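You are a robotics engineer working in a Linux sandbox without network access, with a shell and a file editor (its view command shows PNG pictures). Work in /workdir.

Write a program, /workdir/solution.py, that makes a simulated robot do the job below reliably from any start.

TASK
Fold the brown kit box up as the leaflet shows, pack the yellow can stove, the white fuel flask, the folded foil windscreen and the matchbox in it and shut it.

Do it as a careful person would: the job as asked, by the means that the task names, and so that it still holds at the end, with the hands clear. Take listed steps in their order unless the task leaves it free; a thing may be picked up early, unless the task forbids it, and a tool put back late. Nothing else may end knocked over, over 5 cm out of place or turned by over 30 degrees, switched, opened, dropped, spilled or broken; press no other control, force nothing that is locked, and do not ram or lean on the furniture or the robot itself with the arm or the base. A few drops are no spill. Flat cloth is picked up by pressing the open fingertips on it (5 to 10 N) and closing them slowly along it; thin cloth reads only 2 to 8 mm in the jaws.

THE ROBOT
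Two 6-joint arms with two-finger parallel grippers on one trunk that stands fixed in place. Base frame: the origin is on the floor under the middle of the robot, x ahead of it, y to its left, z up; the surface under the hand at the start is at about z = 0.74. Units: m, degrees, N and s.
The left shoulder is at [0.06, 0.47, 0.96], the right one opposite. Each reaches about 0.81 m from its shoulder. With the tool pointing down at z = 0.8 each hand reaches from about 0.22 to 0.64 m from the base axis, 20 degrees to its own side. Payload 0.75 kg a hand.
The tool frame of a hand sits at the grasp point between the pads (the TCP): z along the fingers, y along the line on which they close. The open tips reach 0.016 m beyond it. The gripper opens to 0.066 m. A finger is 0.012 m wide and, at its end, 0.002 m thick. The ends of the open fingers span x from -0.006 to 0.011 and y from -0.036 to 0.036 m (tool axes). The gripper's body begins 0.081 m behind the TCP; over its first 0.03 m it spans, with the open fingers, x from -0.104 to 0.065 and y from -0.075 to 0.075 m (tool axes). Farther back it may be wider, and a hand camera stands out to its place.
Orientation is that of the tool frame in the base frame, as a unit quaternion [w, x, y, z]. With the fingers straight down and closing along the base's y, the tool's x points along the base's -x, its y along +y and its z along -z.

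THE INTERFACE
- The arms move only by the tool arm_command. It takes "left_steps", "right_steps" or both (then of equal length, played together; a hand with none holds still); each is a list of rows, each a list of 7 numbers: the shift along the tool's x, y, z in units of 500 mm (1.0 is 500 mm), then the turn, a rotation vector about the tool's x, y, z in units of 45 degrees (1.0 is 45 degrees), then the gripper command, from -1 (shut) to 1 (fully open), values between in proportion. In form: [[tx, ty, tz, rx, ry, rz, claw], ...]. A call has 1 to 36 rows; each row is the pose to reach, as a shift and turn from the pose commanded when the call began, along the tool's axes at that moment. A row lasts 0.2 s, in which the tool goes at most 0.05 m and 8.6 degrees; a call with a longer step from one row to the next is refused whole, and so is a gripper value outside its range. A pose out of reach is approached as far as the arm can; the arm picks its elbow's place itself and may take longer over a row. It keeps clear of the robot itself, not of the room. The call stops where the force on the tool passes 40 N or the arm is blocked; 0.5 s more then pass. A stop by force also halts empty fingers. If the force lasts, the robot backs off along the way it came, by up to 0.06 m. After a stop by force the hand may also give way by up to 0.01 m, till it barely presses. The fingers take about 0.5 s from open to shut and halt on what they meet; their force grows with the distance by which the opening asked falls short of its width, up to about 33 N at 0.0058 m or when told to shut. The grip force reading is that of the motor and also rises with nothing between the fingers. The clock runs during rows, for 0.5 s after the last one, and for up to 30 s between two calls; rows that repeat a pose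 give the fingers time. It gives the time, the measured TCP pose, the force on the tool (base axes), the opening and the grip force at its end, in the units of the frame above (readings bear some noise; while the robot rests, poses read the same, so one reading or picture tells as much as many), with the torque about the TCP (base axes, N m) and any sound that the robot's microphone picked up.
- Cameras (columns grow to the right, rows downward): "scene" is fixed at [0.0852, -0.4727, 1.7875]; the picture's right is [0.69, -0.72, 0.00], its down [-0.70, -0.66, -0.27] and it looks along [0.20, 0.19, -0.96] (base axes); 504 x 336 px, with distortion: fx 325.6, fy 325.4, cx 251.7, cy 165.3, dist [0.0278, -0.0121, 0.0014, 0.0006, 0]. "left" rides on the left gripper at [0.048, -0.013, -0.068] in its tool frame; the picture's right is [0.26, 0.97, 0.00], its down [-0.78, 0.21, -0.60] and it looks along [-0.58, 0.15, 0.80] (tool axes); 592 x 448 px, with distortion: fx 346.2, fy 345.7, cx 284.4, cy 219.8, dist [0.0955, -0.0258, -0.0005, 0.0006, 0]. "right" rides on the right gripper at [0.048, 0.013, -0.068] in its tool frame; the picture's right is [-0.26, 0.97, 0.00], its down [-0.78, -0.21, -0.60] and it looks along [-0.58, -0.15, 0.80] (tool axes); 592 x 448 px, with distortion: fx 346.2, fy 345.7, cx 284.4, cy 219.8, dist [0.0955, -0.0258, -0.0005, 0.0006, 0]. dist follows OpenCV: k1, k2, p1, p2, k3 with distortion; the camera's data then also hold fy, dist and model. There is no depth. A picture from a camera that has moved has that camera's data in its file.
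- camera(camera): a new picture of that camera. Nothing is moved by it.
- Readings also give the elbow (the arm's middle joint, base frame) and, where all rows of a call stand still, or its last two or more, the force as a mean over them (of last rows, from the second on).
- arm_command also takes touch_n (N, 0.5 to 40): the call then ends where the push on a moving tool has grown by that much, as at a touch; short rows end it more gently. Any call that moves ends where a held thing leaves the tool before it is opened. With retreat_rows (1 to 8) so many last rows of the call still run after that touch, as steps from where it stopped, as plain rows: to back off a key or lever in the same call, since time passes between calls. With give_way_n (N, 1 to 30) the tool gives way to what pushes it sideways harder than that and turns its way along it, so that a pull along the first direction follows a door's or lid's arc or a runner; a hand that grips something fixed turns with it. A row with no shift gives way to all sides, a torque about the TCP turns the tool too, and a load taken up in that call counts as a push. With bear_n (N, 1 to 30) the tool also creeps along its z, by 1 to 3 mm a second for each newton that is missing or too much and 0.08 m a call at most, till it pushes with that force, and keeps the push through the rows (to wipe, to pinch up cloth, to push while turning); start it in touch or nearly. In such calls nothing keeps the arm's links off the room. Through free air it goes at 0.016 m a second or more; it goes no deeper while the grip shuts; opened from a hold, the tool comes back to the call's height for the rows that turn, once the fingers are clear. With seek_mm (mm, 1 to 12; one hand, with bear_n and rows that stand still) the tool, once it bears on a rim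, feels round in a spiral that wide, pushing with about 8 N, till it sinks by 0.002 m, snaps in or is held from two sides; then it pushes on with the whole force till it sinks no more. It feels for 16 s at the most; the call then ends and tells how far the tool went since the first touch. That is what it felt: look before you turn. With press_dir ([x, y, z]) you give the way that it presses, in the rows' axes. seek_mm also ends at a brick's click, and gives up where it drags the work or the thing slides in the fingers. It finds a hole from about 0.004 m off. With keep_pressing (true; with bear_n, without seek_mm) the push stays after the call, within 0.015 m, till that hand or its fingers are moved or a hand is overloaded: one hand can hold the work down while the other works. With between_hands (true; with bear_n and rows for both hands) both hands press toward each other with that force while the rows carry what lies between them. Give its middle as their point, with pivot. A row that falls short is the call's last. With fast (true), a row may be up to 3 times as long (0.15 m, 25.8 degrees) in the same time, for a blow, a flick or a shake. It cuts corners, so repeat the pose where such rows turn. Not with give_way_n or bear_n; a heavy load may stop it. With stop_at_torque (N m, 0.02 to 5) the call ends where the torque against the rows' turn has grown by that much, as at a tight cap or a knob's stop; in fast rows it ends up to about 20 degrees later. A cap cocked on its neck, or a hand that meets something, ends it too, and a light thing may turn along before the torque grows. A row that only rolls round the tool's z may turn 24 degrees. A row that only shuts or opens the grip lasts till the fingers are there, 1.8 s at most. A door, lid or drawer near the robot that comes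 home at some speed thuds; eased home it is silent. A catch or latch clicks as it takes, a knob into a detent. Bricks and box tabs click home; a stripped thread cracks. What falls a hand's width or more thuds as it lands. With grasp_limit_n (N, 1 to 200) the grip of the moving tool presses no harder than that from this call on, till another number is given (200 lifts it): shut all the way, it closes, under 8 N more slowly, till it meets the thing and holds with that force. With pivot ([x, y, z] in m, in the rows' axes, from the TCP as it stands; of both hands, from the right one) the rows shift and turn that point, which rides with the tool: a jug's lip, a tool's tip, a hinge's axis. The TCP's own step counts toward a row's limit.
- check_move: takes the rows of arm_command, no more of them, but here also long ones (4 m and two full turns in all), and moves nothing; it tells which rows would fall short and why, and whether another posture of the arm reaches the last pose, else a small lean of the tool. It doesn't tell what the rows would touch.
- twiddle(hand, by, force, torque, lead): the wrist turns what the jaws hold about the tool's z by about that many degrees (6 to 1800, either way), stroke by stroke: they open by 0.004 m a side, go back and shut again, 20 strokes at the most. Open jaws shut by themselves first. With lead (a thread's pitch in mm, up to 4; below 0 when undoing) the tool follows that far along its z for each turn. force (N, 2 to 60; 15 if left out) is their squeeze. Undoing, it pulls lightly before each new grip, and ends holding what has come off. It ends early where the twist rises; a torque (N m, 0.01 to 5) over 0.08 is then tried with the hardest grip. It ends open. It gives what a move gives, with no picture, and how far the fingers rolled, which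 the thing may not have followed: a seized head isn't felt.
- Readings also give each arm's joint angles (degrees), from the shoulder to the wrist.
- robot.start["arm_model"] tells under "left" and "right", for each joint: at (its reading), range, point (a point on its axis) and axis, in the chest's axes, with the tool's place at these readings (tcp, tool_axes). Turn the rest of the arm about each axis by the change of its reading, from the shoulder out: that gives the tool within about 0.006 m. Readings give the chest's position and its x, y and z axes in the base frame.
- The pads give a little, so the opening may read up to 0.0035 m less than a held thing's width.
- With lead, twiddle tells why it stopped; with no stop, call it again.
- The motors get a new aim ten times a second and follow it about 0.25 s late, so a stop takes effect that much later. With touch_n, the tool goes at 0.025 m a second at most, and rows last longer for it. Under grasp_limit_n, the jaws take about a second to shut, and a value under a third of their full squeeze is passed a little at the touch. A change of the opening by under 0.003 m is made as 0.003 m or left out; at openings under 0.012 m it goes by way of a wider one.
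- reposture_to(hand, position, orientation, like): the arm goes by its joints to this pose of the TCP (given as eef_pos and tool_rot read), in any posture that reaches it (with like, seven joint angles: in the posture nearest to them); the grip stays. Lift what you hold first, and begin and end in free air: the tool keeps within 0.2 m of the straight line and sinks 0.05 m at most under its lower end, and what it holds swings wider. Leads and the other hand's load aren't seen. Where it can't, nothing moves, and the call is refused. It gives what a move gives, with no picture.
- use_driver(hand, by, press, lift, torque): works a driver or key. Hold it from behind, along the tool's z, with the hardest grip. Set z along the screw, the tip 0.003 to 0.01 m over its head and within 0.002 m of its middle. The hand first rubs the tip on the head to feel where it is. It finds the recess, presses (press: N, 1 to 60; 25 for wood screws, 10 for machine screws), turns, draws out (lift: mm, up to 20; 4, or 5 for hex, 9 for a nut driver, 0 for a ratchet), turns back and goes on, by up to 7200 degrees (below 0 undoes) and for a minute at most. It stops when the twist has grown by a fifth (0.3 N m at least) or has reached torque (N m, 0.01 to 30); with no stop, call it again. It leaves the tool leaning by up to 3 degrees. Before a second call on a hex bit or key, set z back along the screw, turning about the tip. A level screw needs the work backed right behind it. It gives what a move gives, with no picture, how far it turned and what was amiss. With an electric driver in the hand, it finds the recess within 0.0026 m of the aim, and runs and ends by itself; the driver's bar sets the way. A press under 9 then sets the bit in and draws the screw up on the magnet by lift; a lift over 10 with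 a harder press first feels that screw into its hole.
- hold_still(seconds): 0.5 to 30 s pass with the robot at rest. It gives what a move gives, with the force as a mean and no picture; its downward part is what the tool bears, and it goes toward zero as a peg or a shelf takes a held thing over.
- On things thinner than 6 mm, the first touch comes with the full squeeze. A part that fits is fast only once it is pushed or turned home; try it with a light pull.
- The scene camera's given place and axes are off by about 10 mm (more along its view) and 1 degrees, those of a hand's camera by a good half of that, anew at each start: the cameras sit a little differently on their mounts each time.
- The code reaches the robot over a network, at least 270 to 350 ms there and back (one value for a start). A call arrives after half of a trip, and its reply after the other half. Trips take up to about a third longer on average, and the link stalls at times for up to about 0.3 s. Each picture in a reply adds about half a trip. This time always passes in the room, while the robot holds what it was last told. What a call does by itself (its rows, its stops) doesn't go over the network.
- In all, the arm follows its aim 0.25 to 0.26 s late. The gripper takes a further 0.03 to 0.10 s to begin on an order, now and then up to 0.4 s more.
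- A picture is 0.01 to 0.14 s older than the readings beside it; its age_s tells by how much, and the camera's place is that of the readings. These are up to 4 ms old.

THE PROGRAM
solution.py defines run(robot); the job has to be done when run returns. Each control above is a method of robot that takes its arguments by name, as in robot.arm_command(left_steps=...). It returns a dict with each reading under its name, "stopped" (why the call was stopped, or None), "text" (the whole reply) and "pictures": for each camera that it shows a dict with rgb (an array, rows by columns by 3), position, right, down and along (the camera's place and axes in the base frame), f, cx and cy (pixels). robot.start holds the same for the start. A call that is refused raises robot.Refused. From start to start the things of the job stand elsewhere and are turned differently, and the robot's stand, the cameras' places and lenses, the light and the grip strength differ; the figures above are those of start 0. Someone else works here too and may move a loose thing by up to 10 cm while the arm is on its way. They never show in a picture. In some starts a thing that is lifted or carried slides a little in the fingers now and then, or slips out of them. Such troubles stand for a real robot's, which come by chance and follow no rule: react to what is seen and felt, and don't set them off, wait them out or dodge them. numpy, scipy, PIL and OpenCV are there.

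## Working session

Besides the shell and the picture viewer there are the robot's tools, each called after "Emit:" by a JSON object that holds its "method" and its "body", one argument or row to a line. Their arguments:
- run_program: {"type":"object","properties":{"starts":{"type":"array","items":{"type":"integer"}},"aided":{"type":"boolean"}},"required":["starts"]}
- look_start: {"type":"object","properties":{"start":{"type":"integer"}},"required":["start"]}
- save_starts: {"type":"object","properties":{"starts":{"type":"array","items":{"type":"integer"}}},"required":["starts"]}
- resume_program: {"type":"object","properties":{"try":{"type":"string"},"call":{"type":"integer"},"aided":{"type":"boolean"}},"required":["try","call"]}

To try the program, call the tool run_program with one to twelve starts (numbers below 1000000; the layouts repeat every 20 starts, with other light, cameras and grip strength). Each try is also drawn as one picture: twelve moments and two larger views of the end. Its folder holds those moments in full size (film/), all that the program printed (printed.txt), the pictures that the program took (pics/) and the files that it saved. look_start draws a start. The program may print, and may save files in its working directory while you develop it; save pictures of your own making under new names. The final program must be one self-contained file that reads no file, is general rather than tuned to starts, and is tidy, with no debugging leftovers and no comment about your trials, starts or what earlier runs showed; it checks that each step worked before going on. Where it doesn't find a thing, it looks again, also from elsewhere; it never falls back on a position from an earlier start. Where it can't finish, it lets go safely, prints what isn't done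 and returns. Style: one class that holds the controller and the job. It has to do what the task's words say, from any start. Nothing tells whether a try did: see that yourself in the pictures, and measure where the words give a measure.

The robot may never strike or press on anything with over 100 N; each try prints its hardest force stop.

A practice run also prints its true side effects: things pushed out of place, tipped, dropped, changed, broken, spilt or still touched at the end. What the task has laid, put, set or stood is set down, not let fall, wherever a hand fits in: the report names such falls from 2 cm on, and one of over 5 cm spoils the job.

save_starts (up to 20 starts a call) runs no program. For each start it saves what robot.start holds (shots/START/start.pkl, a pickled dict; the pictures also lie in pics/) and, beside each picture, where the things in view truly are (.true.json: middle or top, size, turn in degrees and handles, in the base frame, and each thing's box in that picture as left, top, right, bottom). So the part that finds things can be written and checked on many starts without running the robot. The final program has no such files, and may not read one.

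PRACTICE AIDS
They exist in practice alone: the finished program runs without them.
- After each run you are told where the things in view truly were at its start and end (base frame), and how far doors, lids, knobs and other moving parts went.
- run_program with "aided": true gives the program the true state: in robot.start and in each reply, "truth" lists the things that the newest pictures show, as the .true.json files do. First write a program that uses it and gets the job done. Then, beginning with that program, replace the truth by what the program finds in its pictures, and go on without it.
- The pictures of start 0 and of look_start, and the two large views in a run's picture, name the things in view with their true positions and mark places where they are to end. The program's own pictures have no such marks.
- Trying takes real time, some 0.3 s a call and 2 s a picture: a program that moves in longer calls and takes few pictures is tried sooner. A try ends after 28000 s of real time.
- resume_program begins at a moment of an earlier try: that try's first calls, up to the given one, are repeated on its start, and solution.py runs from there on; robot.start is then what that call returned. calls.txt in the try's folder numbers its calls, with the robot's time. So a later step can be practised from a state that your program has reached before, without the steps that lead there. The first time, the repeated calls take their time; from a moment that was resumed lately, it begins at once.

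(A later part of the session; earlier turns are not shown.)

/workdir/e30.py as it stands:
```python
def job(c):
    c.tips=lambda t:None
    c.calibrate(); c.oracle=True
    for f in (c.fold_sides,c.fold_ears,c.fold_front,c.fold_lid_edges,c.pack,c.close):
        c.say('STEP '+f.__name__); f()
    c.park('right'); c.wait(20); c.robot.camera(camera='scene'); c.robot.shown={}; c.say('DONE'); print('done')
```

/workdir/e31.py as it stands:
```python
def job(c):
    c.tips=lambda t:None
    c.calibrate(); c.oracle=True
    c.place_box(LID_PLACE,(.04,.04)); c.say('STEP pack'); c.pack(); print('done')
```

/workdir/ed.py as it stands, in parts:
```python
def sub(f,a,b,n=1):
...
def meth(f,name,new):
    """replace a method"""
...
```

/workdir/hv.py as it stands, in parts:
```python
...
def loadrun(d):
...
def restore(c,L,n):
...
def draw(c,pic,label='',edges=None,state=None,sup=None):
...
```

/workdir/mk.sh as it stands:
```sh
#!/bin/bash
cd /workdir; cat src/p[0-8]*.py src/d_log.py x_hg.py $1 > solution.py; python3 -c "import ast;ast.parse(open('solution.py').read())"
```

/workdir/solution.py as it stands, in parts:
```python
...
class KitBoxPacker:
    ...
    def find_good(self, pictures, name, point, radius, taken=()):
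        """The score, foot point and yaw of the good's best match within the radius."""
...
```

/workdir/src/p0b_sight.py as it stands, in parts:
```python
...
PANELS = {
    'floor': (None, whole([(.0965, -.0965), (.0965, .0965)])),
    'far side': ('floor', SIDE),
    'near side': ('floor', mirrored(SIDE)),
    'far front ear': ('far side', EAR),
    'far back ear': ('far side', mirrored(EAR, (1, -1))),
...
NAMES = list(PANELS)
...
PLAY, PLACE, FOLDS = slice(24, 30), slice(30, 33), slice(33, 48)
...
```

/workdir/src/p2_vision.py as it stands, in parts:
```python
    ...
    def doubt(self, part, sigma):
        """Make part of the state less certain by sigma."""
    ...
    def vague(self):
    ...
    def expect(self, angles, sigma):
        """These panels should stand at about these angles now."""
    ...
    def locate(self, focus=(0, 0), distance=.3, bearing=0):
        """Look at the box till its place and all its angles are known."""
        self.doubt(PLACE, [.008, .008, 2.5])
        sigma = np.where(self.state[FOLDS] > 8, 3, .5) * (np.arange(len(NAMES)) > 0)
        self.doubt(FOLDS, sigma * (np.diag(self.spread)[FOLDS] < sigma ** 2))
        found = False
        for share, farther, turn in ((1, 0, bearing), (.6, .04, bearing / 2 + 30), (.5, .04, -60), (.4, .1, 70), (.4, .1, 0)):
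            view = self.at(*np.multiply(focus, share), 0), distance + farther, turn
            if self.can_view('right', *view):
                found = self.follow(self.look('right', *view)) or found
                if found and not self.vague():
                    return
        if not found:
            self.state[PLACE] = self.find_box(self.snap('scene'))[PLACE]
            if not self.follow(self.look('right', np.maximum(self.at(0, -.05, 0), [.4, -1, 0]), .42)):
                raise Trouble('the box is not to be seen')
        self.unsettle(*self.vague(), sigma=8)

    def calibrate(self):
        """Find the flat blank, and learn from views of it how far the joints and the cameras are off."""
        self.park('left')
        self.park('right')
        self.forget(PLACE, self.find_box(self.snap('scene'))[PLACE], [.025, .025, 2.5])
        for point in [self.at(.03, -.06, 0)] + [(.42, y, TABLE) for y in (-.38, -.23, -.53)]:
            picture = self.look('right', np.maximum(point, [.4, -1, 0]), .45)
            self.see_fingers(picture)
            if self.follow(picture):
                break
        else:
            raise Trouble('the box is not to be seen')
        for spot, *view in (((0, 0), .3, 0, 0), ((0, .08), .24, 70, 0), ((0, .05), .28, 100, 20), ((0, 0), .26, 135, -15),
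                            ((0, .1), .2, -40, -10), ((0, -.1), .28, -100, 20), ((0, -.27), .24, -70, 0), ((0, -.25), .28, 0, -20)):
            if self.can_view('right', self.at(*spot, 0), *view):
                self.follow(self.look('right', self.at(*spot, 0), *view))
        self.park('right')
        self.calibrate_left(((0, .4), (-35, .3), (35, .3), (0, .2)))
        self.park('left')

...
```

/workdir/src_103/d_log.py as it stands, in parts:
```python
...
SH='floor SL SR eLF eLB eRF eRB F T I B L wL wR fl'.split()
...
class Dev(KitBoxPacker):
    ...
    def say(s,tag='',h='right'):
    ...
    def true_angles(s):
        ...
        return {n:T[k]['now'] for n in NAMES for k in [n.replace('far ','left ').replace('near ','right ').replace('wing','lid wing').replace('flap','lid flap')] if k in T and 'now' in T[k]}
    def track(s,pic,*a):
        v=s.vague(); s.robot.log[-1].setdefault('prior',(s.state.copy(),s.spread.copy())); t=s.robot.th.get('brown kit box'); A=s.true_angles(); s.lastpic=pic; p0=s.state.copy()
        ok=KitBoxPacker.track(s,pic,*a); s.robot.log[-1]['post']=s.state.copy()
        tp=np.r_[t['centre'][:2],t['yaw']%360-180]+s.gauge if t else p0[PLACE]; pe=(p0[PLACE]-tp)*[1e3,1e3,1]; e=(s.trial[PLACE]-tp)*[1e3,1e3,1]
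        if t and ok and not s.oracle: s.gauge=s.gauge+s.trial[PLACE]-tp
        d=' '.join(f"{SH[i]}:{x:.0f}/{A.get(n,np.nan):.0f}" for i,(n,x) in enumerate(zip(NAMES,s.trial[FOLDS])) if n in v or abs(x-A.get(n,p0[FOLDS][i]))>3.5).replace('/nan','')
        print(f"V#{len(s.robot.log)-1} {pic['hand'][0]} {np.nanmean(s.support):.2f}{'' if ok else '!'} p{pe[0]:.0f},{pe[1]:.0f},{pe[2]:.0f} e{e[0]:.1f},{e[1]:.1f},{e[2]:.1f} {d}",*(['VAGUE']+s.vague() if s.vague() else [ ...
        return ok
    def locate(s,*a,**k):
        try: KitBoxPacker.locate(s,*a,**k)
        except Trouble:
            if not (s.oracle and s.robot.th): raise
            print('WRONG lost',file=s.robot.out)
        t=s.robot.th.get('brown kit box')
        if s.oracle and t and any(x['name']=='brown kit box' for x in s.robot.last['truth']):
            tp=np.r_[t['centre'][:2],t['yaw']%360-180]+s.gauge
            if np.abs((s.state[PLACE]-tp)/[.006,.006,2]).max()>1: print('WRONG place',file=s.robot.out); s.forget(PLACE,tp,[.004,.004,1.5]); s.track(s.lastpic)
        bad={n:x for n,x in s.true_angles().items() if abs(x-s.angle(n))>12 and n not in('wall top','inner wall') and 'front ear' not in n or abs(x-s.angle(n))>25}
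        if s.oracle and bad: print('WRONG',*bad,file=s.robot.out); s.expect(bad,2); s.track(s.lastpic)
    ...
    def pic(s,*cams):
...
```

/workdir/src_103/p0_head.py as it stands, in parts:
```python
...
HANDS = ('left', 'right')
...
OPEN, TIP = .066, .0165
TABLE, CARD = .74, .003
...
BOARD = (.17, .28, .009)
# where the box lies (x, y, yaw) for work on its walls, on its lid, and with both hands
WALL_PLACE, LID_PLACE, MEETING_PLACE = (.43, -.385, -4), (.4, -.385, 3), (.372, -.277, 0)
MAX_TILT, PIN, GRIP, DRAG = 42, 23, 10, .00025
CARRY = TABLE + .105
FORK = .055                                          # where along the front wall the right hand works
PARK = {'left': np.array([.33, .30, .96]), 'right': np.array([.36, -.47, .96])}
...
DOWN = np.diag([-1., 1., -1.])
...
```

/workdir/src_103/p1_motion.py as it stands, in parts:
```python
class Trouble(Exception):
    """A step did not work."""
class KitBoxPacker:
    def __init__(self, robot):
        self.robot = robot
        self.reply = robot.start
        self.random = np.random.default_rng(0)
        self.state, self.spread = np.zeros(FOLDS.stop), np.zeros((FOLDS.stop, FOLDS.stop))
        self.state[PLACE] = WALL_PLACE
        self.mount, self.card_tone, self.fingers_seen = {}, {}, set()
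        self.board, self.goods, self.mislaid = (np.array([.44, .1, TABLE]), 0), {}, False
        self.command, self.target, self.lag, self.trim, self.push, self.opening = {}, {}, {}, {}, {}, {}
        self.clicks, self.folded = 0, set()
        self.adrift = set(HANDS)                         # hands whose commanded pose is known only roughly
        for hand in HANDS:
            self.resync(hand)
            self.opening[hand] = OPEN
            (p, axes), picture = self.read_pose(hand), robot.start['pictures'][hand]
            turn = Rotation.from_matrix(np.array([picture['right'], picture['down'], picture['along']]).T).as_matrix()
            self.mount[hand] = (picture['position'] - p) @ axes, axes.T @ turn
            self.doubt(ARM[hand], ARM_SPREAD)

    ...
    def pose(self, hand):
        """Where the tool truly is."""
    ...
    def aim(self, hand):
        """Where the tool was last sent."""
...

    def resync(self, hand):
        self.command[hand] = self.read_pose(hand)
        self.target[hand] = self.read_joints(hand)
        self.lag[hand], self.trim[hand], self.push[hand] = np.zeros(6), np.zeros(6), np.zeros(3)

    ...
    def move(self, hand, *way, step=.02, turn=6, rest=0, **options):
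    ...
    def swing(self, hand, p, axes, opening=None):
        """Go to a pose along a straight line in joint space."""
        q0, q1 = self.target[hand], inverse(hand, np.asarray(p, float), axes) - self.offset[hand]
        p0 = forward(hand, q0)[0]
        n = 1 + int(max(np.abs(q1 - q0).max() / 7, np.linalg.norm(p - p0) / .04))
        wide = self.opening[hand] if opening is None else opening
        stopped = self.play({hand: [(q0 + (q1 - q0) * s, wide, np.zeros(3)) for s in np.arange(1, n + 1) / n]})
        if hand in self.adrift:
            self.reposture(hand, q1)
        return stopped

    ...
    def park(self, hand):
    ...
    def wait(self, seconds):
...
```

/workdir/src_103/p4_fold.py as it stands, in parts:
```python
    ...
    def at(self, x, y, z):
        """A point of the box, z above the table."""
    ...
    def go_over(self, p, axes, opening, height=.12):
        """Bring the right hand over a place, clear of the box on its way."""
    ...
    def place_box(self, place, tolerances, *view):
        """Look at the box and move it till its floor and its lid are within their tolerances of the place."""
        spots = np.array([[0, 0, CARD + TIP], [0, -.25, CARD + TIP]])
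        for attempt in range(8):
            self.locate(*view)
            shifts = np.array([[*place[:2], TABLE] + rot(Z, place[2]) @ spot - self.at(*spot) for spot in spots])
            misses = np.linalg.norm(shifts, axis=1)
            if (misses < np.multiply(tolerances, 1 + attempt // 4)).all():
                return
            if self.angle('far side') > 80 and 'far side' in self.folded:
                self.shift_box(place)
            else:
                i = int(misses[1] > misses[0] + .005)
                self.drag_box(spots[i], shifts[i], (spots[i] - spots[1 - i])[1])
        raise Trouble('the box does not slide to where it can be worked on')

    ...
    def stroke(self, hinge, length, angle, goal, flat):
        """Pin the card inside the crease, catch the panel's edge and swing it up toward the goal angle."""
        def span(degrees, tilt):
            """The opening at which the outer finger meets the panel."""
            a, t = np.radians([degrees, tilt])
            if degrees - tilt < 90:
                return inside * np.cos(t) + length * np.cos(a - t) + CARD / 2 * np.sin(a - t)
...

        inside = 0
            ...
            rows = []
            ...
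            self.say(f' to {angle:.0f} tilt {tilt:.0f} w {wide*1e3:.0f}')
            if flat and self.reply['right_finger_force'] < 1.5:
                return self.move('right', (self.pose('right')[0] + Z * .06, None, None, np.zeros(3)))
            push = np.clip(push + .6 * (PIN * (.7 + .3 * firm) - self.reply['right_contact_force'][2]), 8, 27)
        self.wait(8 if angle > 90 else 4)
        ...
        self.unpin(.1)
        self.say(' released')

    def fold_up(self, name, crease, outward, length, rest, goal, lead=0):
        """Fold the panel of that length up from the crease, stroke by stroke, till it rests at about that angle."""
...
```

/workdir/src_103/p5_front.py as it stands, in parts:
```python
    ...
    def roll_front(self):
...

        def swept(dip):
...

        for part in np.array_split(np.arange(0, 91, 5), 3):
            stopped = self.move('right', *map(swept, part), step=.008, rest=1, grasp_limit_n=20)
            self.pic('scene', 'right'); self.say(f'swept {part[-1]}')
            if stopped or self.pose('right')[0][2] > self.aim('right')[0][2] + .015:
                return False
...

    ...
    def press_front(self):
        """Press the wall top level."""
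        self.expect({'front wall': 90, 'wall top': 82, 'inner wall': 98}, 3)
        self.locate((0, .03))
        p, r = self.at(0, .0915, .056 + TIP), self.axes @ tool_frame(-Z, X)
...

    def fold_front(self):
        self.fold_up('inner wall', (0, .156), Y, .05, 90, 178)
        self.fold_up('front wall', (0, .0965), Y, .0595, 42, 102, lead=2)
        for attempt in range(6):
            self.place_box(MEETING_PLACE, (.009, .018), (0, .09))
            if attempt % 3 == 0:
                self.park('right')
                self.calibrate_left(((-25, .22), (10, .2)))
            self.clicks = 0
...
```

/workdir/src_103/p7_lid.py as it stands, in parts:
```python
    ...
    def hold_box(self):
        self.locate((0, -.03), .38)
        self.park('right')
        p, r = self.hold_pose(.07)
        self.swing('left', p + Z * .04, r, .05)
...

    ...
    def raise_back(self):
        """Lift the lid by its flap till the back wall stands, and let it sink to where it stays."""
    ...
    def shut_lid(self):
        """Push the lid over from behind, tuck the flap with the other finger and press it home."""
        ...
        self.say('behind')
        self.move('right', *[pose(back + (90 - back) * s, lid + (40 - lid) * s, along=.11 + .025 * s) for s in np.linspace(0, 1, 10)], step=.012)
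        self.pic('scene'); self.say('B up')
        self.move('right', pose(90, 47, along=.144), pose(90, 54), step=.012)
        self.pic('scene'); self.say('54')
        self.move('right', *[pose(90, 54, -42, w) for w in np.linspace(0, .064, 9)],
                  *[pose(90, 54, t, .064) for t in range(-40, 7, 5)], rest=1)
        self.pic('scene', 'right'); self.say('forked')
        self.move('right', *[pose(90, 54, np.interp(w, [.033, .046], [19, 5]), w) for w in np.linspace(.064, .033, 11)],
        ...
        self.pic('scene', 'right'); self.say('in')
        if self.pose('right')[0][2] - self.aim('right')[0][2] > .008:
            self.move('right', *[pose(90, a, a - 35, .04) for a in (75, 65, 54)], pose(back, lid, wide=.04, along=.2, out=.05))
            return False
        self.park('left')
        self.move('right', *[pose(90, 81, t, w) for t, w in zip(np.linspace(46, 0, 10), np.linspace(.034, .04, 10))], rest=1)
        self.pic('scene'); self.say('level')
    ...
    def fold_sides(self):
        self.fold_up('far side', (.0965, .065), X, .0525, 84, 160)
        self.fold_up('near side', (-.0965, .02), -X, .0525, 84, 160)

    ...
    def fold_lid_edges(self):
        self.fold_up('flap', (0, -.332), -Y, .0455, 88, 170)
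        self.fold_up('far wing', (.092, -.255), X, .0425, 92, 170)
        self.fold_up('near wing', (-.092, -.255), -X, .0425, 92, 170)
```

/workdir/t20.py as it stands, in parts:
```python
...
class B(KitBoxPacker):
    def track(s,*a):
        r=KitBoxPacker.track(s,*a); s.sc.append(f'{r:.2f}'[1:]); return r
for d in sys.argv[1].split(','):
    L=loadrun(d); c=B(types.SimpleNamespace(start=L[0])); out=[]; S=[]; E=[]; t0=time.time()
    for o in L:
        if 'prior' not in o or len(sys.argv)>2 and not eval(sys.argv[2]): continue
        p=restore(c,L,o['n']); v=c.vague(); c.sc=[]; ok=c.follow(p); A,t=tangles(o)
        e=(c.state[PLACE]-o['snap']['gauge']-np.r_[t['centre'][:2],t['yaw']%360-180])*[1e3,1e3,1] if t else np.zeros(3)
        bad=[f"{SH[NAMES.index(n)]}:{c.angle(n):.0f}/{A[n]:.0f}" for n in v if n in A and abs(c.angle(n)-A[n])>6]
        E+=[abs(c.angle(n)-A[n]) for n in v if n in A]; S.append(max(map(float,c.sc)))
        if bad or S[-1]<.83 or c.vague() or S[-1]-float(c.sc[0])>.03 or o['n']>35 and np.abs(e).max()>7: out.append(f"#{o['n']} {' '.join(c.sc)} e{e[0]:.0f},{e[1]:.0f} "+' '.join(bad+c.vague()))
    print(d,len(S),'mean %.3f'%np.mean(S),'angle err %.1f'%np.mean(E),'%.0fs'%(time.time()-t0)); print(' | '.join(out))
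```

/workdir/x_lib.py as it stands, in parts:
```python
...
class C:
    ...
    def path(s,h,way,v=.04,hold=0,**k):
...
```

```bash
cd /workdir && for f in runs/101*/out.txt runs/103*/out.txt; do echo -n "${f:5:12} "; grep -E 'swept|pressed e|latched' $f | sed -E 's/^#[0-9]+ swept ([0-9]+) e\[\S+ \S+ (\S+)\] F\[\S+ \S+ (\S+)\].*/\2\/\3/; s/.*latched.*/|/; s/.*pressed.*/OK/' | tr '\n' ' '; echo; done; cat > t22.py <<'EOF'
from hv import *
for s in ('122','136','149'):
  L=loadrun('103_start'+s); prev={h:0 for h in HANDS}
  for a,b in zip(L[1:],L[2:]):
    if 'left_eef_pos' not in a: continue
    for h in HANDS:
        d=np.linalg.norm(b['snap']['command'][h][0]-a[h+'_eef_pos'])*1e3
        if d>22 and prev[h]<=22 and np.abs(a['snap']['push'][h]).max()<1: print(s,a['n'],h,'%.0f'%d,a['call'],a['stopped'],b['snap']['adrift'],[k for k in a if k not in L[0] and k not in('args','snap')])
        prev[h]=d
  print(s,'stops',[(a['n'],a['stopped'][-40:]) for a in L if a.get('stopped') and 'left the tool' not in a['stopped']], sum('left the tool' in str(a.get('stopped')) for a in L))
for a in L[670:682]: print(a['n'],a['call'],a.get('left_eef_pos'),(a['snap']['command']['left'][0]*1e3).round(),a.get('stopped'))
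EOF
python3 t22.py
```

```text
101_start23/ -2/-0 4/10 3/9 | OK 
101_start44/ 18/26 0/1 0/1 | -4/-2 0/-3 6/2 | 3/-4 6/2 11/8 | -6/-5 -2/3 2/9 | OK 
101_start67/ -2/1 6/16 5/14 | OK 
101_start88/ -3/-1 1/-1 7/1 | OK 
103_start122 1/-6 11/9 14/12 | OK 
103_start136 10/16 0/-2 | -3/0 2/0 7/6 | OK 
103_start149 1/6 10/20 10/17 | -6/-4 -1/3 1/7 | OK 
122 66 right 23 arm_command None set() ["right joints allow a turn about the tool's z of"]
122 109 right 25 arm_command None {'left'} ["right joints allow a turn about the tool's z of", 'stops so far']
122 137 right 27 arm_command None {'left'} ["right joints allow a turn about the tool's z of", 'stops so far']
122 157 right 24 arm_command None {'left'} ["right joints allow a turn about the tool's z of", 'stops so far']
122 271 right 22 arm_command None {'left'} ["right joints allow a turn about the tool's z of", 'stops so far']
122 284 right 23 arm_command None {'left'} ["right joints allow a turn about the tool's z of", 'stops so far']
122 346 right 24 arm_command None {'left'} ["right joints allow a turn about the tool's z of", 'stops so far']
122 418 right 23 arm_command None {'left'} ["right joints allow a turn about the tool's z of", 'stops so far']
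122 483 left 25 arm_command None set() ["left joints allow a turn about the tool's z of", 'stops so far']
122 494 left 25 arm_command None set() ["left joints allow a turn about the tool's z of", 'stops so far']
122 696 right 22 arm_command None set() ["right joints allow a turn about the tool's z of", 'stops so far']
122 712 right 22 arm_command None set() ["right joints allow a turn about the tool's z of", 'stops so far']
122 871 right 23 arm_command None set() ["right joints allow a turn about the tool's z of", 'stops so far']
122 886 left 27 arm_command None set() ["left joints allow a turn about the tool's z of", 'stops so far']
122 891 left 24 arm_command None set() ["left joints allow a turn about the tool's z of", 'stops so far']
122 897 left 29 arm_command None set() ["left joints allow a turn about the tool's z of", 'stops so far']
122 907 right 26 arm_command None set() ["right joints allow a turn about the tool's z of", 'stops so far']
122 922 left 30 arm_command None set() ["left joints allow a turn about the tool's z of", 'stops so far']
122 928 left 29 arm_command None set() ["left joints allow a turn about the tool's z of", 'stops so far']
122 937 right 24 arm_command None set() ["right joints allow a turn about the tool's z of", 'stops so far']
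122 943 right 24 arm_command None set() ["right joints allow a turn about the tool's z of", 'stops so far']
122 956 left 28 arm_command None set() ["left joints allow a turn about the tool's z of", 'stops so far']
122 959 left 24 arm_command None set() ["left joints allow a turn about the tool's z of", 'stops so far']
122 965 left 29 arm_command None set() ["left joints allow a turn about the tool's z of", 'stops so far']
122 973 right 24 arm_command None set() ["right joints allow a turn about the tool's z of", 'stops so far']
122 978 right 25 arm_command None set() ["right joints allow a turn about the tool's z of", 'stops so far']
122 994 left 29 arm_command None set() ["left joints allow a turn about the tool's z of", 'stops so far']
122 1000 left 30 arm_command None set() ["left joints allow a turn about the tool's z of", 'stops so far']
122 1010 right 24 arm_command None set() ["right joints allow a turn about the tool's z of", 'stops so far']
122 1039 left 24 arm_command None set() ["left joints allow a turn about the tool's z of", 'stops so far']
122 1064 left 25 arm_command None set() ["left joints allow a turn about the tool's z of", 'stops so far']
122 stops [(89, 'e commanded pose is now the measured one')] 2
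136 30 left 28 arm_command None set() ["left joints allow a turn about the tool's z of"]
136 98 right 22 arm_command None {'left'} ["right joints allow a turn about the tool's z of", 'stops so far']
136 135 right 23 arm_command None {'left'} ["right joints allow a turn about the tool's z of", 'stops so far']
136 185 right 23 arm_command None {'left'} ["right joints allow a turn about the tool's z of", 'stops so far']
136 508 right 22 arm_command None {'left'} ["right joints allow a turn about the tool's z of", 'stops so far']
136 524 left 28 arm_command None set() ["left joints allow a turn about the tool's z of", 'stops so far']
136 537 left 26 arm_command None set() ["left joints allow a turn about the tool's z of", 'stops so far']
136 561 left 65 arm_command None set() ["left joints allow a turn about the tool's z of", 'stops so far']
136 561 right 24 arm_command None set() ["left joints allow a turn about the tool's z of", 'stops so far']
136 763 right 23 arm_command None {'left'} ["right joints allow a turn about the tool's z of", 'stops so far']
136 931 right 24 arm_command None set() ["right joints allow a turn about the tool's z of", 'stops so far']
136 936 right 29 arm_command None set() ["right joints allow a turn about the tool's z of", 'stops so far']
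136 957 left 23 arm_command None set() ["left joints allow a turn about the tool's z of", 'stops so far']
136 960 left 33 arm_command None set() ["left joints allow a turn about the tool's z of", 'stops so far']
136 985 left 26 arm_command None set() ["left joints allow a turn about the tool's z of", 'stops so far']
136 990 left 25 arm_command None set() ["left joints allow a turn about the tool's z of", 'stops so far']
136 997 left 29 arm_command None set() ["left joints allow a turn about the tool's z of", 'stops so far']
136 1005 right 24 arm_command None set() ["right joints allow a turn about the tool's z of", 'stops so far']
136 1009 right 26 arm_command None set() ["right joints allow a turn about the tool's z of", 'stops so far']
136 1024 left 23 arm_command None set() ["left joints allow a turn about the tool's z of", 'stops so far']
136 1028 left 25 arm_command None set() ["left joints allow a turn about the tool's z of", 'stops so far']
136 1031 left 24 arm_command None set() ["left joints allow a turn about the tool's z of", 'stops so far']
136 1038 left 35 arm_command None set() ["left joints allow a turn about the tool's z of", 'stops so far']
136 1076 left 23 arm_command None set() ["left joints allow a turn about the tool's z of", 'stops so far']
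136 1102 left 26 arm_command None set() ["left joints allow a turn about the tool's z of", 'stops so far']
136 stops [(42, 'e commanded pose is now the measured one'), (53, 'e commanded pose is now the measured one'), (348, 'e commanded pose is now the measured one'), (544, 'e commanded pose is now the measured one'), (562, 'e commanded pose is now the measured one')] 6
149 34 left 39 arm_command None set() ["left joints allow a turn about the tool's z of"]
149 105 right 23 arm_command None {'left'} ["right joints allow a turn about the tool's z of"]
149 125 right 23 arm_command None {'left'} ["right joints allow a turn about the tool's z of"]
149 155 right 25 arm_command None {'left'} ["right joints allow a turn about the tool's z of"]
149 296 right 22 arm_command None {'left'} ["right joints allow a turn about the tool's z of"]
149 327 right 24 arm_command None {'left'} ["right joints allow a turn about the tool's z of"]
149 340 right 22 arm_command None {'left'} ["right joints allow a turn about the tool's z of"]
149 482 right 23 arm_command None {'left'} ["right joints allow a turn about the tool's z of", 'stops so far']
149 499 right 24 arm_command None {'left'} ["right joints allow a turn about the tool's z of", 'stops so far']
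149 608 left 24 arm_command None set() ["left joints allow a turn about the tool's z of", 'stops so far']
149 619 left 24 arm_command None set() ["left joints allow a turn about the tool's z of", 'stops so far']
149 668 right 22 arm_command None set() ["right joints allow a turn about the tool's z of", 'stops so far']
149 671 left 60 arm_command None set() ["left joints allow a turn about the tool's z of", 'stops so far']
149 671 right 26 arm_command None set() ["left joints allow a turn about the tool's z of", 'stops so far']
149 673 left 37 reposture_to None {'left'} ['stops so far']
149 867 right 24 arm_command None {'left'} ["right joints allow a turn about the tool's z of", 'stops so far']
149 893 right 22 arm_command None {'left'} ["right joints allow a turn about the tool's z of", 'stops so far']
149 1086 right 22 arm_command None {'left'} ["right joints allow a turn about the tool's z of", 'stops so far']
149 stops [(390, 'e commanded pose is now the measured one'), (672, 'e commanded pose is now the measured one')] 8
670 camera None [337. 295. 967.] None
671 arm_command [0.3255, -0.0837, 0.8822] [337. 295. 967.] None
672 arm_command [0.3153, -0.0858, 0.8679] [ 274. -114.  891.] stopped in row 4 (left hand): the arm was blocked; the commanded pose is now the measured one
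673 reposture_to [0.349, -0.0695, 0.8691] [315. -86. 868.] None
674 arm_command [0.3491, -0.0694, 0.8691] [315. -86. 868.] None
675 arm_command [0.3493, -0.0694, 0.8691] [315. -86. 868.] None
676 arm_command [0.3493, -0.0694, 0.869] [315. -86. 868.] None
677 arm_command [0.3495, -0.0693, 0.869] [315. -86. 868.] None
678 arm_command [0.3495, -0.0692, 0.869] [315. -86. 868.] None
679 arm_command [0.3497, -0.0691, 0.8688] [315. -86. 868.] None
680 arm_command [0.3498, -0.069, 0.8688] [315. -86. 868.] None
681 arm_command [0.3521, -0.1842, 0.8558] [315. -86. 868.] None
```

```bash
cd /workdir && cat > /tmp/e.py <<'EOF'
import sys; sys.path.insert(0,'/workdir')
from ed import *
sub('p1',"""        wide = self.opening[hand] if opening is None else opening
        stopped""","""        wide, self.trim[hand] = self.opening[hand] if opening is None else opening, np.zeros(6)
        stopped""")
sub('p1',"self.clicks, self.folded = 0, set()","self.clicks, self.folded, self.locked = 0, set(), {}")
sub('p2',"""        found = False
        for share""","""        self.expect(self.locked, .7)
        found = False
        for share""")
sub('p0_',"""# where the box lies (x, y, yaw) for work on its walls, on its lid, and with both hands
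WALL_PLACE, LID_PLACE, MEETING_PLACE = (.43, -.385, -4), (.4, -.385, 3), (.372, -.277, 0)
""","""# where the box lies (x, y, yaw) for work on its walls, on its lid, and with both hands
WALL_PLACE, LID_PLACE, MEETING_PLACE = (.43, -.385, -4), (.4, -.385, 3), (.372, -.277, 0)
# and so that a fingertip beside the near side or the near wing is clear of the table's edge
SIDE_PLACE, WING_PLACE = (.452, -.385, -8), (.428, -.385, 2)
""")
meth('p4','fold_up','''
    def fold_up(self, name, place, crease, outward, length, rest, goal, lead=0):
        """Fold the panel of that length up from the crease, stroke by stroke, till it rests at about that angle."""
        view = (crease[0], crease[1] * .75) if outward[0] else (0, crease[1] + min(outward[1], 0) * .05), .3, -90 * outward[0]
        slipped = False
        for _ in range(16):
            tolerance = .012 if outward[0] < 0 and self.angle(name) < 7 else .03
            self.place_box(place, (.05, tolerance) if PANELS[name][0] == 'lid' else (tolerance, .045), *view)
            angle = 0 if slipped and self.angle(name) < 24 else max(self.angle(name), 0)
            if angle > rest:
                return self.folded.add(name)
            rest -= 1.5 * (angle > rest - 15)
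            self.outward = self.axes @ outward
            slipped = not self.stroke(self.at(*crease, 0), length, angle + lead, goal, angle < 7 and not lead) and not lead
            self.expect({name: 3 if slipped else min(angle * 1.6 + 14, rest + 2)}, 20)
            self.state[PLACE] -= self.outward * .007 * (not slipped)
        raise Trouble(f'the {name} does not stay up')
''')
sub('p4','''swing it up toward the goal angle."""''','''swing it up toward the goal angle;
        returns False if the edge slips off the finger before the card takes a set."""''')
sub('p4',"""            if flat and self.reply['right_finger_force'] < 1.5:
                return self.move('right', (self.pose('right')[0] + Z * .06, None, None, np.zeros(3)))
""","""            if (flat or angle < 38) and self.reply['right_finger_force'] < 1.5:
                self.move('right', (self.pose('right')[0] + Z * .06, None, None, np.zeros(3)))
                return angle >= 38
""")
sub('p4',"""        self.say(' released')
""","""        self.say(' released')
        return True
""")
sub('p5',"self.fold_up('inner wall', (0","self.fold_up('inner wall', WALL_PLACE, (0")
sub('p5',"self.fold_up('front wall', (0","self.fold_up('front wall', WALL_PLACE, (0")
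sub('p7',"'far side', (","'far side', WALL_PLACE, (")
sub('p7',"'near side', (","'near side', SIDE_PLACE, (")
sub('p7',"fold_up('flap', (","fold_up('flap', LID_PLACE, (")
sub('p7',"'far wing', (","'far wing', LID_PLACE, (")
sub('p7',"'near wing', (","'near wing', WING_PLACE, (")
sub('p5',"""            if attempt % 3 == 0:
                self.park('right')
""","""            self.park('right')
            if attempt % 3 == 0:
""")
sub('p5',"for attempt in range(6):","for attempt in range(8):")
sub('p5',"""        for part in np.array_split(np.arange(0, 91, 5), 3):
            stopped = self.move""","""        if self.above_aim('left') < -.009:
            return False
        for part, limit in zip(np.array_split(np.arange(0, 91, 5), 3), (.008, .017, .019)):
            stopped = self.move""")
sub('p5',"self.pose('right')[0][2] > self.aim('right')[0][2] + .015:","self.above_aim('right') > limit:")
sub('p1',"""    def resync(self""",'''    def above_aim(self, hand):
        return self.pose(hand)[0][2] - self.aim(hand)[0][2]

    def resync(self''')
sub('p5',"""        self.expect({'front wall': 90, 'wall top': 82, 'inner wall': 98}, 3)
""","""        self.locked = {'far side': 89, 'near side': 89, 'far front ear': 89.5, 'near front ear': 89.5,
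                       'front wall': 89.5, 'wall top': 83, 'inner wall': 96}
""")
meth('p7','close','''
    def looks_shut(self):
        self.expect({'back wall': 88, 'lid': 91, 'flap': 88, 'far wing': 91, 'near wing': 91,
                     'far back ear': 89, 'near back ear': 89}, 2)
        self.doubt(PLACE, [.008, .015, 2.5])
        found = any(self.follow(self.look('right', self.origin, .36, bearing)) for bearing in (0, 70, -50, 110))
        return found and self.angle('back wall') + self.angle('lid') > 174

    def close(self):
        for _ in range(4):
            self.place_box(MEETING_PLACE, (.012, .02), (0, 0), .36)
            self.hold_box()
            if self.angle('back wall') < 15:
                self.raise_back()
            if self.shut_lid() and self.looks_shut():
                return
            self.expect({'back wall': 42, 'lid': 36}, 15)
            self.expect({'flap': 73}, 6)
        raise Trouble('the lid is not shut')
''')
sub('p7',"""        self.locate((0, -.03), .38)
        self.park('right')
""","""        self.swing('right', PARK['right'] + Z * .11, DOWN, OPEN)
""")
sub('p7',"""        if self.pose('right')[0][2] - self.aim('right')[0][2] > .008:
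            self.move('right', *[pose(90, a, a - 35, .04) for a in (75, 65, 54)], pose(back, lid, wide=.04, along=.2, out=.05))
            return False
        self.park('left')
""","""        self.park('left')
        if self.above_aim('right') > .009:
            self.move('right', *way[::-1], *forking[::-1], *pushing[::-1], (p, r), ([*p[:2], TABLE + .3],), step=.012)
            return False
""")
sub('p7',"""        self.move('right', *[pose(back + (90 - back) * s, lid + (40 - lid) * s, along=.11 + .025 * s) for s in np.linspace(0, 1, 10)], step=.012)
        self.pic('scene'); self.say('B up')
        self.move('right', pose(90, 47, along=.144), pose(90, 54), step=.012)
        self.pic('scene'); self.say('54')
        self.move('right', *[pose(90, 54, -42, w) for w in np.linspace(0, .064, 9)],
                  *[pose(90, 54, t, .064) for t in range(-40, 7, 5)], rest=1)
""","""        pushing = [pose(back + (90 - back) * s, lid + (40 - lid) * s, along=.11 + .025 * s) for s in np.linspace(0, 1, 10)]
        pushing += [pose(90, 47, along=.144), pose(90, 54)]
        forking = [pose(90, 54, -42, w) for w in np.linspace(0, .064, 9)] + [pose(90, 54, t, .064) for t in range(-40, 7, 5)]
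        self.move('right', *pushing, step=.012)
        self.pic('scene'); self.say('54')
        self.move('right', *forking, rest=1)
""")
s=open('/workdir/src/d_log.py').read()
a=s.index('    def track(s,pic'); b=s.index('    def locate(s')
s=s[:a]+'''    def track(s,*a):
        r=KitBoxPacker.track(s,*a); s.sc.append(f'{r:.2f}'[1:]); return r
    def follow(s,pic,*a):
        v=s.vague(); s.robot.log[-1].setdefault('prior',(s.state.copy(),s.spread.copy())); t=s.robot.th.get('brown kit box'); A=s.true_angles(); s.lastpic=pic; p0=s.state.copy(); s.sc=[]
        ok=KitBoxPacker.follow(s,pic,*a); s.robot.log[-1]['post']=s.state.copy()
        tp=np.r_[t['centre'][:2],t['yaw']%360-180]+s.gauge if t else p0[PLACE]; pe=(p0[PLACE]-tp)*[1e3,1e3,1]; e=(s.state[PLACE]-tp)*[1e3,1e3,1]
        if t and ok and not s.started: s.gauge=s.gauge+s.state[PLACE]-tp
        d=' '.join(f"{SH[i]}:{x:.0f}/{A.get(n,np.nan):.0f}" for i,(n,x) in enumerate(zip(NAMES,s.state[FOLDS])) if n in v or abs(x-A.get(n,p0[FOLDS][i]))>9.5).replace('/nan','')
        print(f"V#{len(s.robot.log)-1} {pic['hand'][0]} {' '.join(s.sc)}{'' if ok else '!'} p{pe[0]:.0f},{pe[1]:.0f},{pe[2]:.0f} e{e[0]:.1f},{e[1]:.1f},{e[2]:.1f} {d}",*(['VAGUE']+s.vague() if s.vague() else []),file=s.robot.out,flush=True)
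        return ok
    started=False
'''+s[b:]
s=s.replace('s.track(s.lastpic)','s.follow(s.lastpic)')
open('/workdir/src/d_log.py','w').write(s)
EOF
python3 /tmp/e.py; cat > t23.py <<'EOF'
from hv import *
class B(KitBoxPacker):
    def track(s,*a):
        r=KitBoxPacker.track(s,*a); print('%.2f'%r,end=' '); return r
    def look(s,*a): return s.p
LK={'far side': 89, 'near side': 89, 'far front ear': 89.5, 'near front ear': 89.5,'front wall': 89.5, 'wall top': 83, 'inner wall': 96}
ims=[]
for d,ns in (('103_start122',[1072]),('103_start136',[1116,1118,1095])):
    L=loadrun(d); c=B(types.SimpleNamespace(start=L[0]))
    for n in ns:
        c.p=restore(c,L,n); c.expect(LK,.7); print(n,c.looks_shut(),c.state[FOLDS][10:12]); ims.append(draw(c,c.p))
for d in ('103_start122','103_start136'):
    L=loadrun(d); c=B(types.SimpleNamespace(start=L[0]))
    for o in [o for o in L if 'prior' in o and o['prior'][0][FOLDS][7]>80][:-4:4]:
        p=restore(c,L,o['n']); c.expect(LK,.7); c.follow(p); t=[t for t in o['truth'] if t['name']=='brown kit box']
        if t: print(o['n'],(c.state[PLACE]-o['snap']['gauge']-np.r_[t[0]['centre'][:2],t[0]['yaw']%360-180])*[1e3,1e3,1],end='; ')
    ims.append(draw(c,p)); print()
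cv2.imwrite('v/a.png',np.hstack([ims[0],ims[-1]])[...,::-1])
EOF
python3 t23.py
```

```text
0.87 1072 True [88.9 91.5]
0.84 0.84 0.77 1116 True [89.4 91.3]
0.85 0.87 1118 True [89.6 88.7]
0.83 0.84 0.82 1095 True [88.9 89.1]
0.87 523 [4.7 2.9 0.2]; 0.93 589 [-2.4  1.5  0.2]; 0.94 646 [-4.2 -0.4  0.9]; 0.90 698 [ 2.1 -0.2 -0.1]; 0.84 0.84 0.84 742 [-2.   1.9  0.7]; 0.84 0.84 0.85 825 [-0.7  3.   1.2]; 0.88 877 [3.2 2.1 0. ]; 0.88 1003 [ 4.3  2.7 -0. ]; 
0.87 601 [ 0.2 -0.3  0.1]; 0.94 661 [-1.2  0.2 -0.2]; 0.91 719 [-2.4 -0.9  0.1]; 0.87 784 [ 0.4 -0.2 -0.7]; 0.85 828 [-0.   0.9 -0.5]; 0.87 904 [ 0.1 -0.1 -0.1]; 0.88 1000 [ 2.1 -0.4 -0.4]; 0.87 1070 [ 0.2 -0.3 -0.7]; 0.17 0.18 0.38 1110 [ -3.6 276.   -3. ]; 
```

View /workdir/v/a.png

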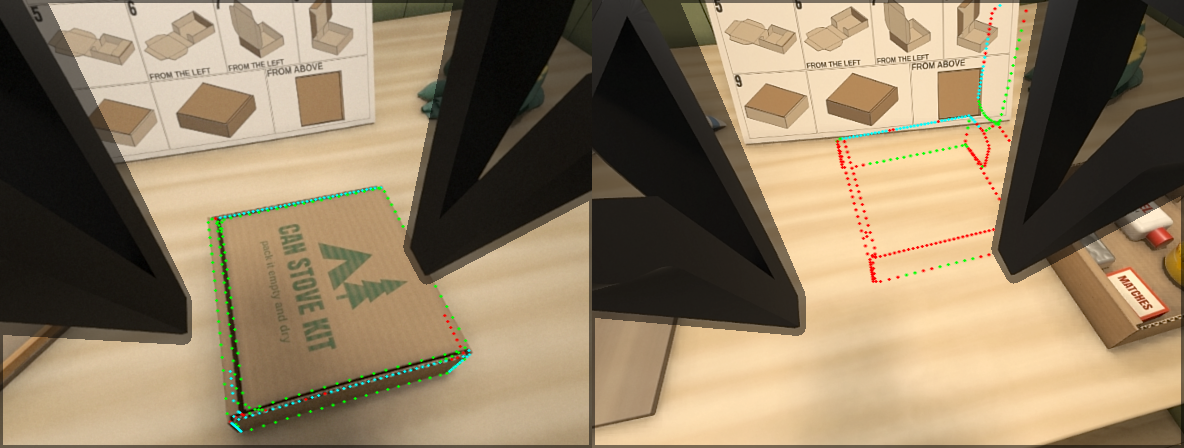

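```bash
cd /workdir && cat > /tmp/e.py <<'EOF'
import sys; sys.path.insert(0,'/workdir')
from ed import *
meth('p7','looks_shut','''
    def stays_shut(self):
        """Look at the lid and press it down where it is ajar; returns False if it has sprung open."""
        for bearing in (0, 70, -50, 30):
            self.expect({'back wall': 88, 'flap': 88, 'far wing': 91, 'near wing': 91,
                         'far back ear': 89, 'near back ear': 89}, 1.5)
            self.expect({'lid': 90}, 12)
            self.doubt(PLACE, [.008, .015, 2.5])
            picture = self.look('right', self.origin, .36, bearing)
            if self.find_good([picture], 'stove', self.origin, .075)[0] > .4:
                return False
            if self.follow(picture):
                if self.angle('back wall') + self.angle('lid') > 177:
                    return True
                p = self.at(0, .055, .058 + TIP)
                self.go_over(p, DOWN, 0, .2)
                self.move('right', (p,), step=.01)
                self.wait(20)
                self.move('right', (p + Z * .1,), step=.008)
        raise Trouble('the lid is not seen to lie level')
''')
sub('p7',"self.looks_shut()","self.stays_shut()")
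EOF
python3 /tmp/e.py; sed -i 's/c.looks_shut()/c.stays_shut()/; s/    def look(s,\*a): return s.p/    def look(s,*a): return s.p\n    def find_good(s,*a):\n        r=KitBoxPacker.find_good(s,*a); print("stove %.2f"%r[0]); return r/' t23.py; sed -i '/^for d in (.103_start122.,.103_start136.):/,$d' t23.py; python3 t23.py
```

```text
stove 0.06
0.83 0.83 0.83 1072 True [87.6 95.8]
stove 0.61
1116 False [88. 90.]Traceback (most recent call last):
  File "/workdir/t23.py", line 13, in <module>
    c.p=restore(c,L,n); c.expect(LK,.7); print(n,c.stays_shut(),c.state[FOLDS][10:12]); ims.append(draw(c,c.p))
                                                                                                   ~~~~^^^^^^^
  File "/workdir/hv.py", line 25, in draw
    edges=edges or c.edges; state=c.trial if state is None else state; sup=c.support if sup is None else sup
                   ^^^^^^^
AttributeError: 'B' object has no attribute 'edges'
```

```bash
cd /workdir && sed -i 's/c.oracle=True/c.started=True/' e30.py e31.py && ./mk.sh e30.py && cp -r src src_104
```

```text
(no output)
```

Emit:
{"method": "run_program", "body": {
  "starts": [145,138,131],
  "aided": true
}}

```text
start 145: the program ran to its end; ended at 2588 s after 1150 calls; force stops 1, the hardest at 40 N; side effects: none; picture: runs/104_start145/film.png
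truly, at the start (base frame, m): brown kit box middle [0.48, -0.262, 0.741], turned -151.0 degrees; yellow can stove middle [0.453, 0.041, 0.772], turned 124.0 degrees; brown kit box inside top [0.481, -0.264, 0.743], turned -151.0 degrees; white fuel flask middle [0.505, 0.124, 0.761], turned 124.0 degrees; folded foil windscreen middle [0.576, 0.172, 0.758], turned 124.0 degrees; matchbox middle [0.405, 0.112, 0.757], turned -146.0 degrees; brown kit box front wall middle [0.421, -0.154, 0.741], turned to -0.0 degrees (shut 90.0, open 0.0); brown kit box wall top middle [0.407, -0.128, 0.741], turned to 0.0 degrees (shut 90.0, open 0.0); brown kit box inner wall middle [0.393, -0.102, 0.741], turned to 0.0 degrees (shut 90.0, open 0.0); brown kit box right front ear middle [0.313, -0.213, 0.741], turned to -0.0 degrees (shut 90.0, open 0.0); brown kit box right side middle [0.372, -0.321, 0.741], turned to 0.0 degrees (shut 90.0, open 0.0); brown kit box left front ear middle [0.529, -0.096, 0.741], turned to -0.0 degrees (shut 90.0, open 0.0); brown kit box left side middle [0.588, -0.203, 0.741], turned to 0.0 degrees (shut 90.0, open 0.0); kit goods board middle [0.501, 0.122, 0.75], turned 124.0 degrees; brown kit box back wall middle [0.539, -0.37, 0.741], turned to -0.0 degrees (shut 90.0, open 0.0); brown kit box right back ear middle [0.431, -0.429, 0.741], turned to 0.0 degrees (shut 90.0, open 0.0)
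truly, at the end (base frame, m): brown kit box middle [0.372, -0.297, 0.741], turned -179.0 degrees; brown kit box inside top [0.373, -0.299, 0.743], turned -179.0 degrees; folded foil windscreen middle [0.405, -0.253, 0.752], turned 1.0 degrees; brown kit box back wall middle [0.374, -0.395, 0.768], turned to 87.6 degrees (shut 90.0, open 0.0); brown kit box lid middle [0.373, -0.305, 0.795], turned to 92.3 degrees (shut 90.0, open 0.0); brown kit box right side middle [0.276, -0.299, 0.768], turned to 89.3 degrees (shut 90.0, open 0.0); brown kit box left side middle [0.469, -0.296, 0.768], turned to 89.3 degrees (shut 90.0, open 0.0); brown kit box wall top middle [0.371, -0.204, 0.795], turned to 78.8 degrees (shut 90.0, open 0.0); kit goods board middle [0.501, 0.122, 0.75], turned 124.0 degrees; brown kit box lid flap middle [0.371, -0.212, 0.773], turned to 87.5 degrees (shut 90.0, open 0.0); brown kit box inner wall middle [0.371, -0.208, 0.77], turned to 100.3 degrees (shut 90.0, open 0.0); brown kit box front wall middle [0.371, -0.201, 0.768], turned to 89.6 degrees (shut 90.0, open 0.0)
truly, parts that move: brown kit box front wall turns from 90 (shut) to 0 (open) degrees: -0 at the start, -0.1 to 91.9 on the way, 89.6 at the end; brown kit box wall top turns from 90 (shut) to 0 (open) degrees: 0 at the start, 0 to 81.6 on the way, 78.8 at the end; brown kit box inner wall turns from 90 (shut) to 0 (open) degrees: 0 at the start, 0 to 147.7 on the way, 100.3 at the end; brown kit box right front ear turns from 90 (shut) to 0 (open) degrees: -0 at the start, -2.9 to 139.4 on the way, 89.6 at the end; brown kit box right side turns from 90 (shut) to 0 (open) degrees: 0 at the start, 0 to 135.9 on the way, 89.3 at the end; brown kit box left front ear turns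 from 90 (shut) to 0 (open) degrees: -0 at the start, -21.9 to 142.2 on the way, 89.6 at the end; brown kit box left side turns from 90 (shut) to 0 (open) degrees: 0 at the start, 0 to 145.8 on the way, 89.3 at the end; brown kit box back wall turns from 90 (shut) to 0 (open) degrees: -0 at the start, -2.5 to 87.6 on the way, 87.6 at the end
done

start 138: the program ran to its end; ended at 2230 s after 982 calls; force stops 0; side effects: none; picture: runs/104_start138/film.png
truly, at the start (base frame, m): brown kit box middle [0.455, -0.363, 0.741], turned -178.0 degrees; yellow can stove middle [0.387, -0.086, 0.772], turned 120.0 degrees; brown kit box inside top [0.455, -0.365, 0.743], turned -178.0 degrees; white fuel flask middle [0.446, -0.006, 0.761], turned 120.0 degrees; folded foil windscreen middle [0.519, 0.036, 0.758], turned 120.0 degrees; matchbox middle [0.345, -0.012, 0.757], turned -150.0 degrees; kit goods board middle [0.441, -0.009, 0.75], turned 120.0 degrees; brown kit box inner wall middle [0.449, -0.18, 0.741], turned to -0.0 degrees (shut 90.0, open 0.0); brown kit box back wall middle [0.459, -0.486, 0.741], turned to -0.0 degrees (shut 90.0, open 0.0); brown kit box right back ear middle [0.336, -0.489, 0.741], turned to 0.0 degrees (shut 90.0, open 0.0); brown kit box wall top middle [0.45, -0.21, 0.741], turned to -0.0 degrees (shut 90.0, open 0.0); brown kit box right side middle [0.332, -0.367, 0.741], turned to 0.0 degrees (shut 90.0, open 0.0); brown kit box right front ear middle [0.328, -0.245, 0.741], turned to -0.0 degrees (shut 90.0, open 0.0); brown kit box front wall middle [0.451, -0.24, 0.741], turned to -0.0 degrees (shut 90.0, open 0.0); brown kit box lid middle [0.463, -0.604, 0.741], turned to 0.0 degrees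 (shut 90.0, open 0.0); brown kit box right lid wing middle [0.35, -0.611, 0.741], turned to 0.0 degrees (shut 90.0, open 0.0)
truly, at the end (base frame, m): brown kit box middle [0.381, -0.328, 0.741], turned 179.0 degrees; brown kit box inside top [0.381, -0.33, 0.743], turned 179.0 degrees; folded foil windscreen middle [0.408, -0.284, 0.752], turned 179.0 degrees; brown kit box back wall middle [0.379, -0.426, 0.768], turned to 87.5 degrees (shut 90.0, open 0.0); brown kit box lid middle [0.38, -0.335, 0.798], turned to 90.1 degrees (shut 90.0, open 0.0); brown kit box right lid wing middle [0.29, -0.329, 0.778], turned to 92.8 degrees (shut 90.0, open 0.0); brown kit box right side middle [0.284, -0.326, 0.768], turned to 89.0 degrees (shut 90.0, open 0.0); brown kit box left side middle [0.477, -0.33, 0.768], turned to 89.0 degrees (shut 90.0, open 0.0); brown kit box wall top middle [0.382, -0.234, 0.795], turned to 84.5 degrees (shut 90.0, open 0.0); brown kit box lid flap middle [0.382, -0.243, 0.78], turned to 89.2 degrees (shut 90.0, open 0.0); brown kit box inner wall middle [0.382, -0.238, 0.769], turned to 94.7 degrees (shut 90.0, open 0.0); brown kit box front wall middle [0.383, -0.231, 0.768], turned to 89.5 degrees (shut 90.0, open 0.0); kit goods board middle [0.441, -0.009, 0.75], turned 120.0 degrees; box leaflet middle [0.784, -0.418, 0.873], turned -85.0 degrees
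truly, parts that move: brown kit box inner wall turns from 90 (shut) to 0 (open) degrees: -0 at the start, -0 to 155 on the way, 94.7 at the end; brown kit box back wall turns from 90 (shut) to 0 (open) degrees: -0 at the start, -0.4 to 87.5 on the way, 87.5 at the end; brown kit box right back ear turns from 90 (shut) to 0 (open) degrees: 0 at the start, -7.3 to 138.6 on the way, 89.4 at the end; brown kit box wall top turns from 90 (shut) to 0 (open) degrees: -0 at the start, -0 to 86.7 on the way, 84.5 at the end; brown kit box right side turns from 90 (shut) to 0 (open) degrees: 0 at the start, 0 to 138.3 on the way, 89 at the end; brown kit box right front ear turns from 90 (shut) to 0 (open) degrees: -0 at the start, -7.1 to 136.2 on the way, 89.6 at the end; brown kit box front wall turns from 90 (shut) to 0 (open) degrees: -0 at the start, -0.1 to 92.5 on the way, 89.5 at the end; brown kit box lid turns from 90 (shut) to 0 (open) degrees: 0 at the start, 0 to 90.1 on the way, 90.1 at the end
done

start 131: the program ran to its end; ended at 311 s after 132 calls; force stops 0; side effects: none; picture: runs/104_start131/film.png
truly, at the start (base frame, m): brown kit box middle [0.322, -0.282, 0.741], turned 159.0 degrees; yellow can stove middle [0.383, 0.08, 0.772], turned 118.0 degrees; brown kit box inside top [0.321, -0.283, 0.743], turned 159.0 degrees; white fuel flask middle [0.443, 0.158, 0.761], turned 118.0 degrees; folded foil windscreen middle [0.518, 0.198, 0.758], turned 118.0 degrees; matchbox middle [0.342, 0.155, 0.757], turned -152.0 degrees; kit goods board middle [0.439, 0.156, 0.75], turned 118.0 degrees; brown kit box left side middle [0.437, -0.326, 0.741], turned to 0.0 degrees (shut 90.0, open 0.0); brown kit box left front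 ear middle [0.481, -0.212, 0.741], turned to -0.0 degrees (shut 90.0, open 0.0); brown kit box front wall middle [0.366, -0.167, 0.741], turned to -0.0 degrees (shut 90.0, open 0.0); box leaflet middle [0.677, -0.265, 0.873], turned -96.0 degrees; brown kit box left back ear middle [0.392, -0.44, 0.741], turned to 0.0 degrees (shut 90.0, open 0.0); brown kit box inner wall middle [0.388, -0.112, 0.741], turned to -0.0 degrees (shut 90.0, open 0.0); brown kit box wall top middle [0.377, -0.139, 0.741], turned to -0.0 degrees (shut 90.0, open 0.0); brown kit box back wall middle [0.277, -0.397, 0.741], turned to -0.0 degrees (shut 90.0, open 0.0); brown kit box right front ear middle [0.251, -0.123, 0.741], turned to -0.0 degrees (shut 90.0, open 0.0)
truly, at the end (base frame, m): brown kit box middle [0.322, -0.282, 0.741], turned 159.0 degrees; yellow can stove middle [0.383, 0.08, 0.772], turned 118.0 degrees; brown kit box inside top [0.321, -0.283, 0.743], turned 159.0 degrees; white fuel flask middle [0.443, 0.158, 0.761], turned 118.0 degrees; folded foil windscreen middle [0.518, 0.198, 0.758], turned 118.0 degrees; matchbox middle [0.342, 0.155, 0.757], turned -152.0 degrees; brown kit box left lid wing middle [0.339, -0.551, 0.741], turned to 0.0 degrees (shut 90.0, open 0.0); green camp t-shirt middle [0.661, -0.66, 0.775], its own corners (two of the hem, then the upper outer ends) [[0.742, -0.665, 0.742], [0.666, -0.683, 0.741], [0.645, -0.562, 0.741], [0.722, -0.733, 0.743]], the middle of its top edge [0.569, -0.607, 0.742], 17% lying open; brown kit box left back ear middle [0.392, -0.44, 0.741], turned to 0.0 degrees (shut 90.0, open 0.0); kit goods board middle [0.439, 0.156, 0.75], turned 118.0 degrees; brown kit box lid flap middle [0.194, -0.613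, 0.741], turned to 0.0 degrees (shut 90.0, open 0.0); brown kit box lid middle [0.235, -0.507, 0.741], turned to -0.0 degrees (shut 90.0, open 0.0); brown kit box back wall middle [0.277, -0.397, 0.741], turned to -0.0 degrees (shut 90.0, open 0.0); brown kit box left side middle [0.437, -0.326, 0.741], turned to 0.0 degrees (shut 90.0, open 0.0)
truly, parts that move: brown kit box left side turns from 90 (shut) to 0 (open) degrees: 0 at the start, 0 to 0 on the way, 0 at the end; brown kit box left front ear turns from 90 (shut) to 0 (open) degrees: -0 at the start, -0 to -0 on the way, -0 at the end; brown kit box front wall turns from 90 (shut) to 0 (open) degrees: -0 at the start, -0 to -0 on the way, -0 at the end; brown kit box left back ear turns from 90 (shut) to 0 (open) degrees: 0 at the start, 0 to 0 on the way, 0 at the end; brown kit box inner wall turns from 90 (shut) to 0 (open) degrees: -0 at the start, -0 to -0 on the way, -0 at the end; brown kit box wall top turns from 90 (shut) to 0 (open) degrees: -0 at the start, -0 to -0 on the way, -0 at the end; brown kit box back wall turns from 90 (shut) to 0 (open) degrees: -0 at the start, -0 to -0 on the way, -0 at the end; brown kit box right front ear turns from 90 (shut) to 0 (open) degrees: -0 at the start, -0 to -0 on the way, -0 at the end
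TROUBLE the box does not slide to where it can be worked on
```

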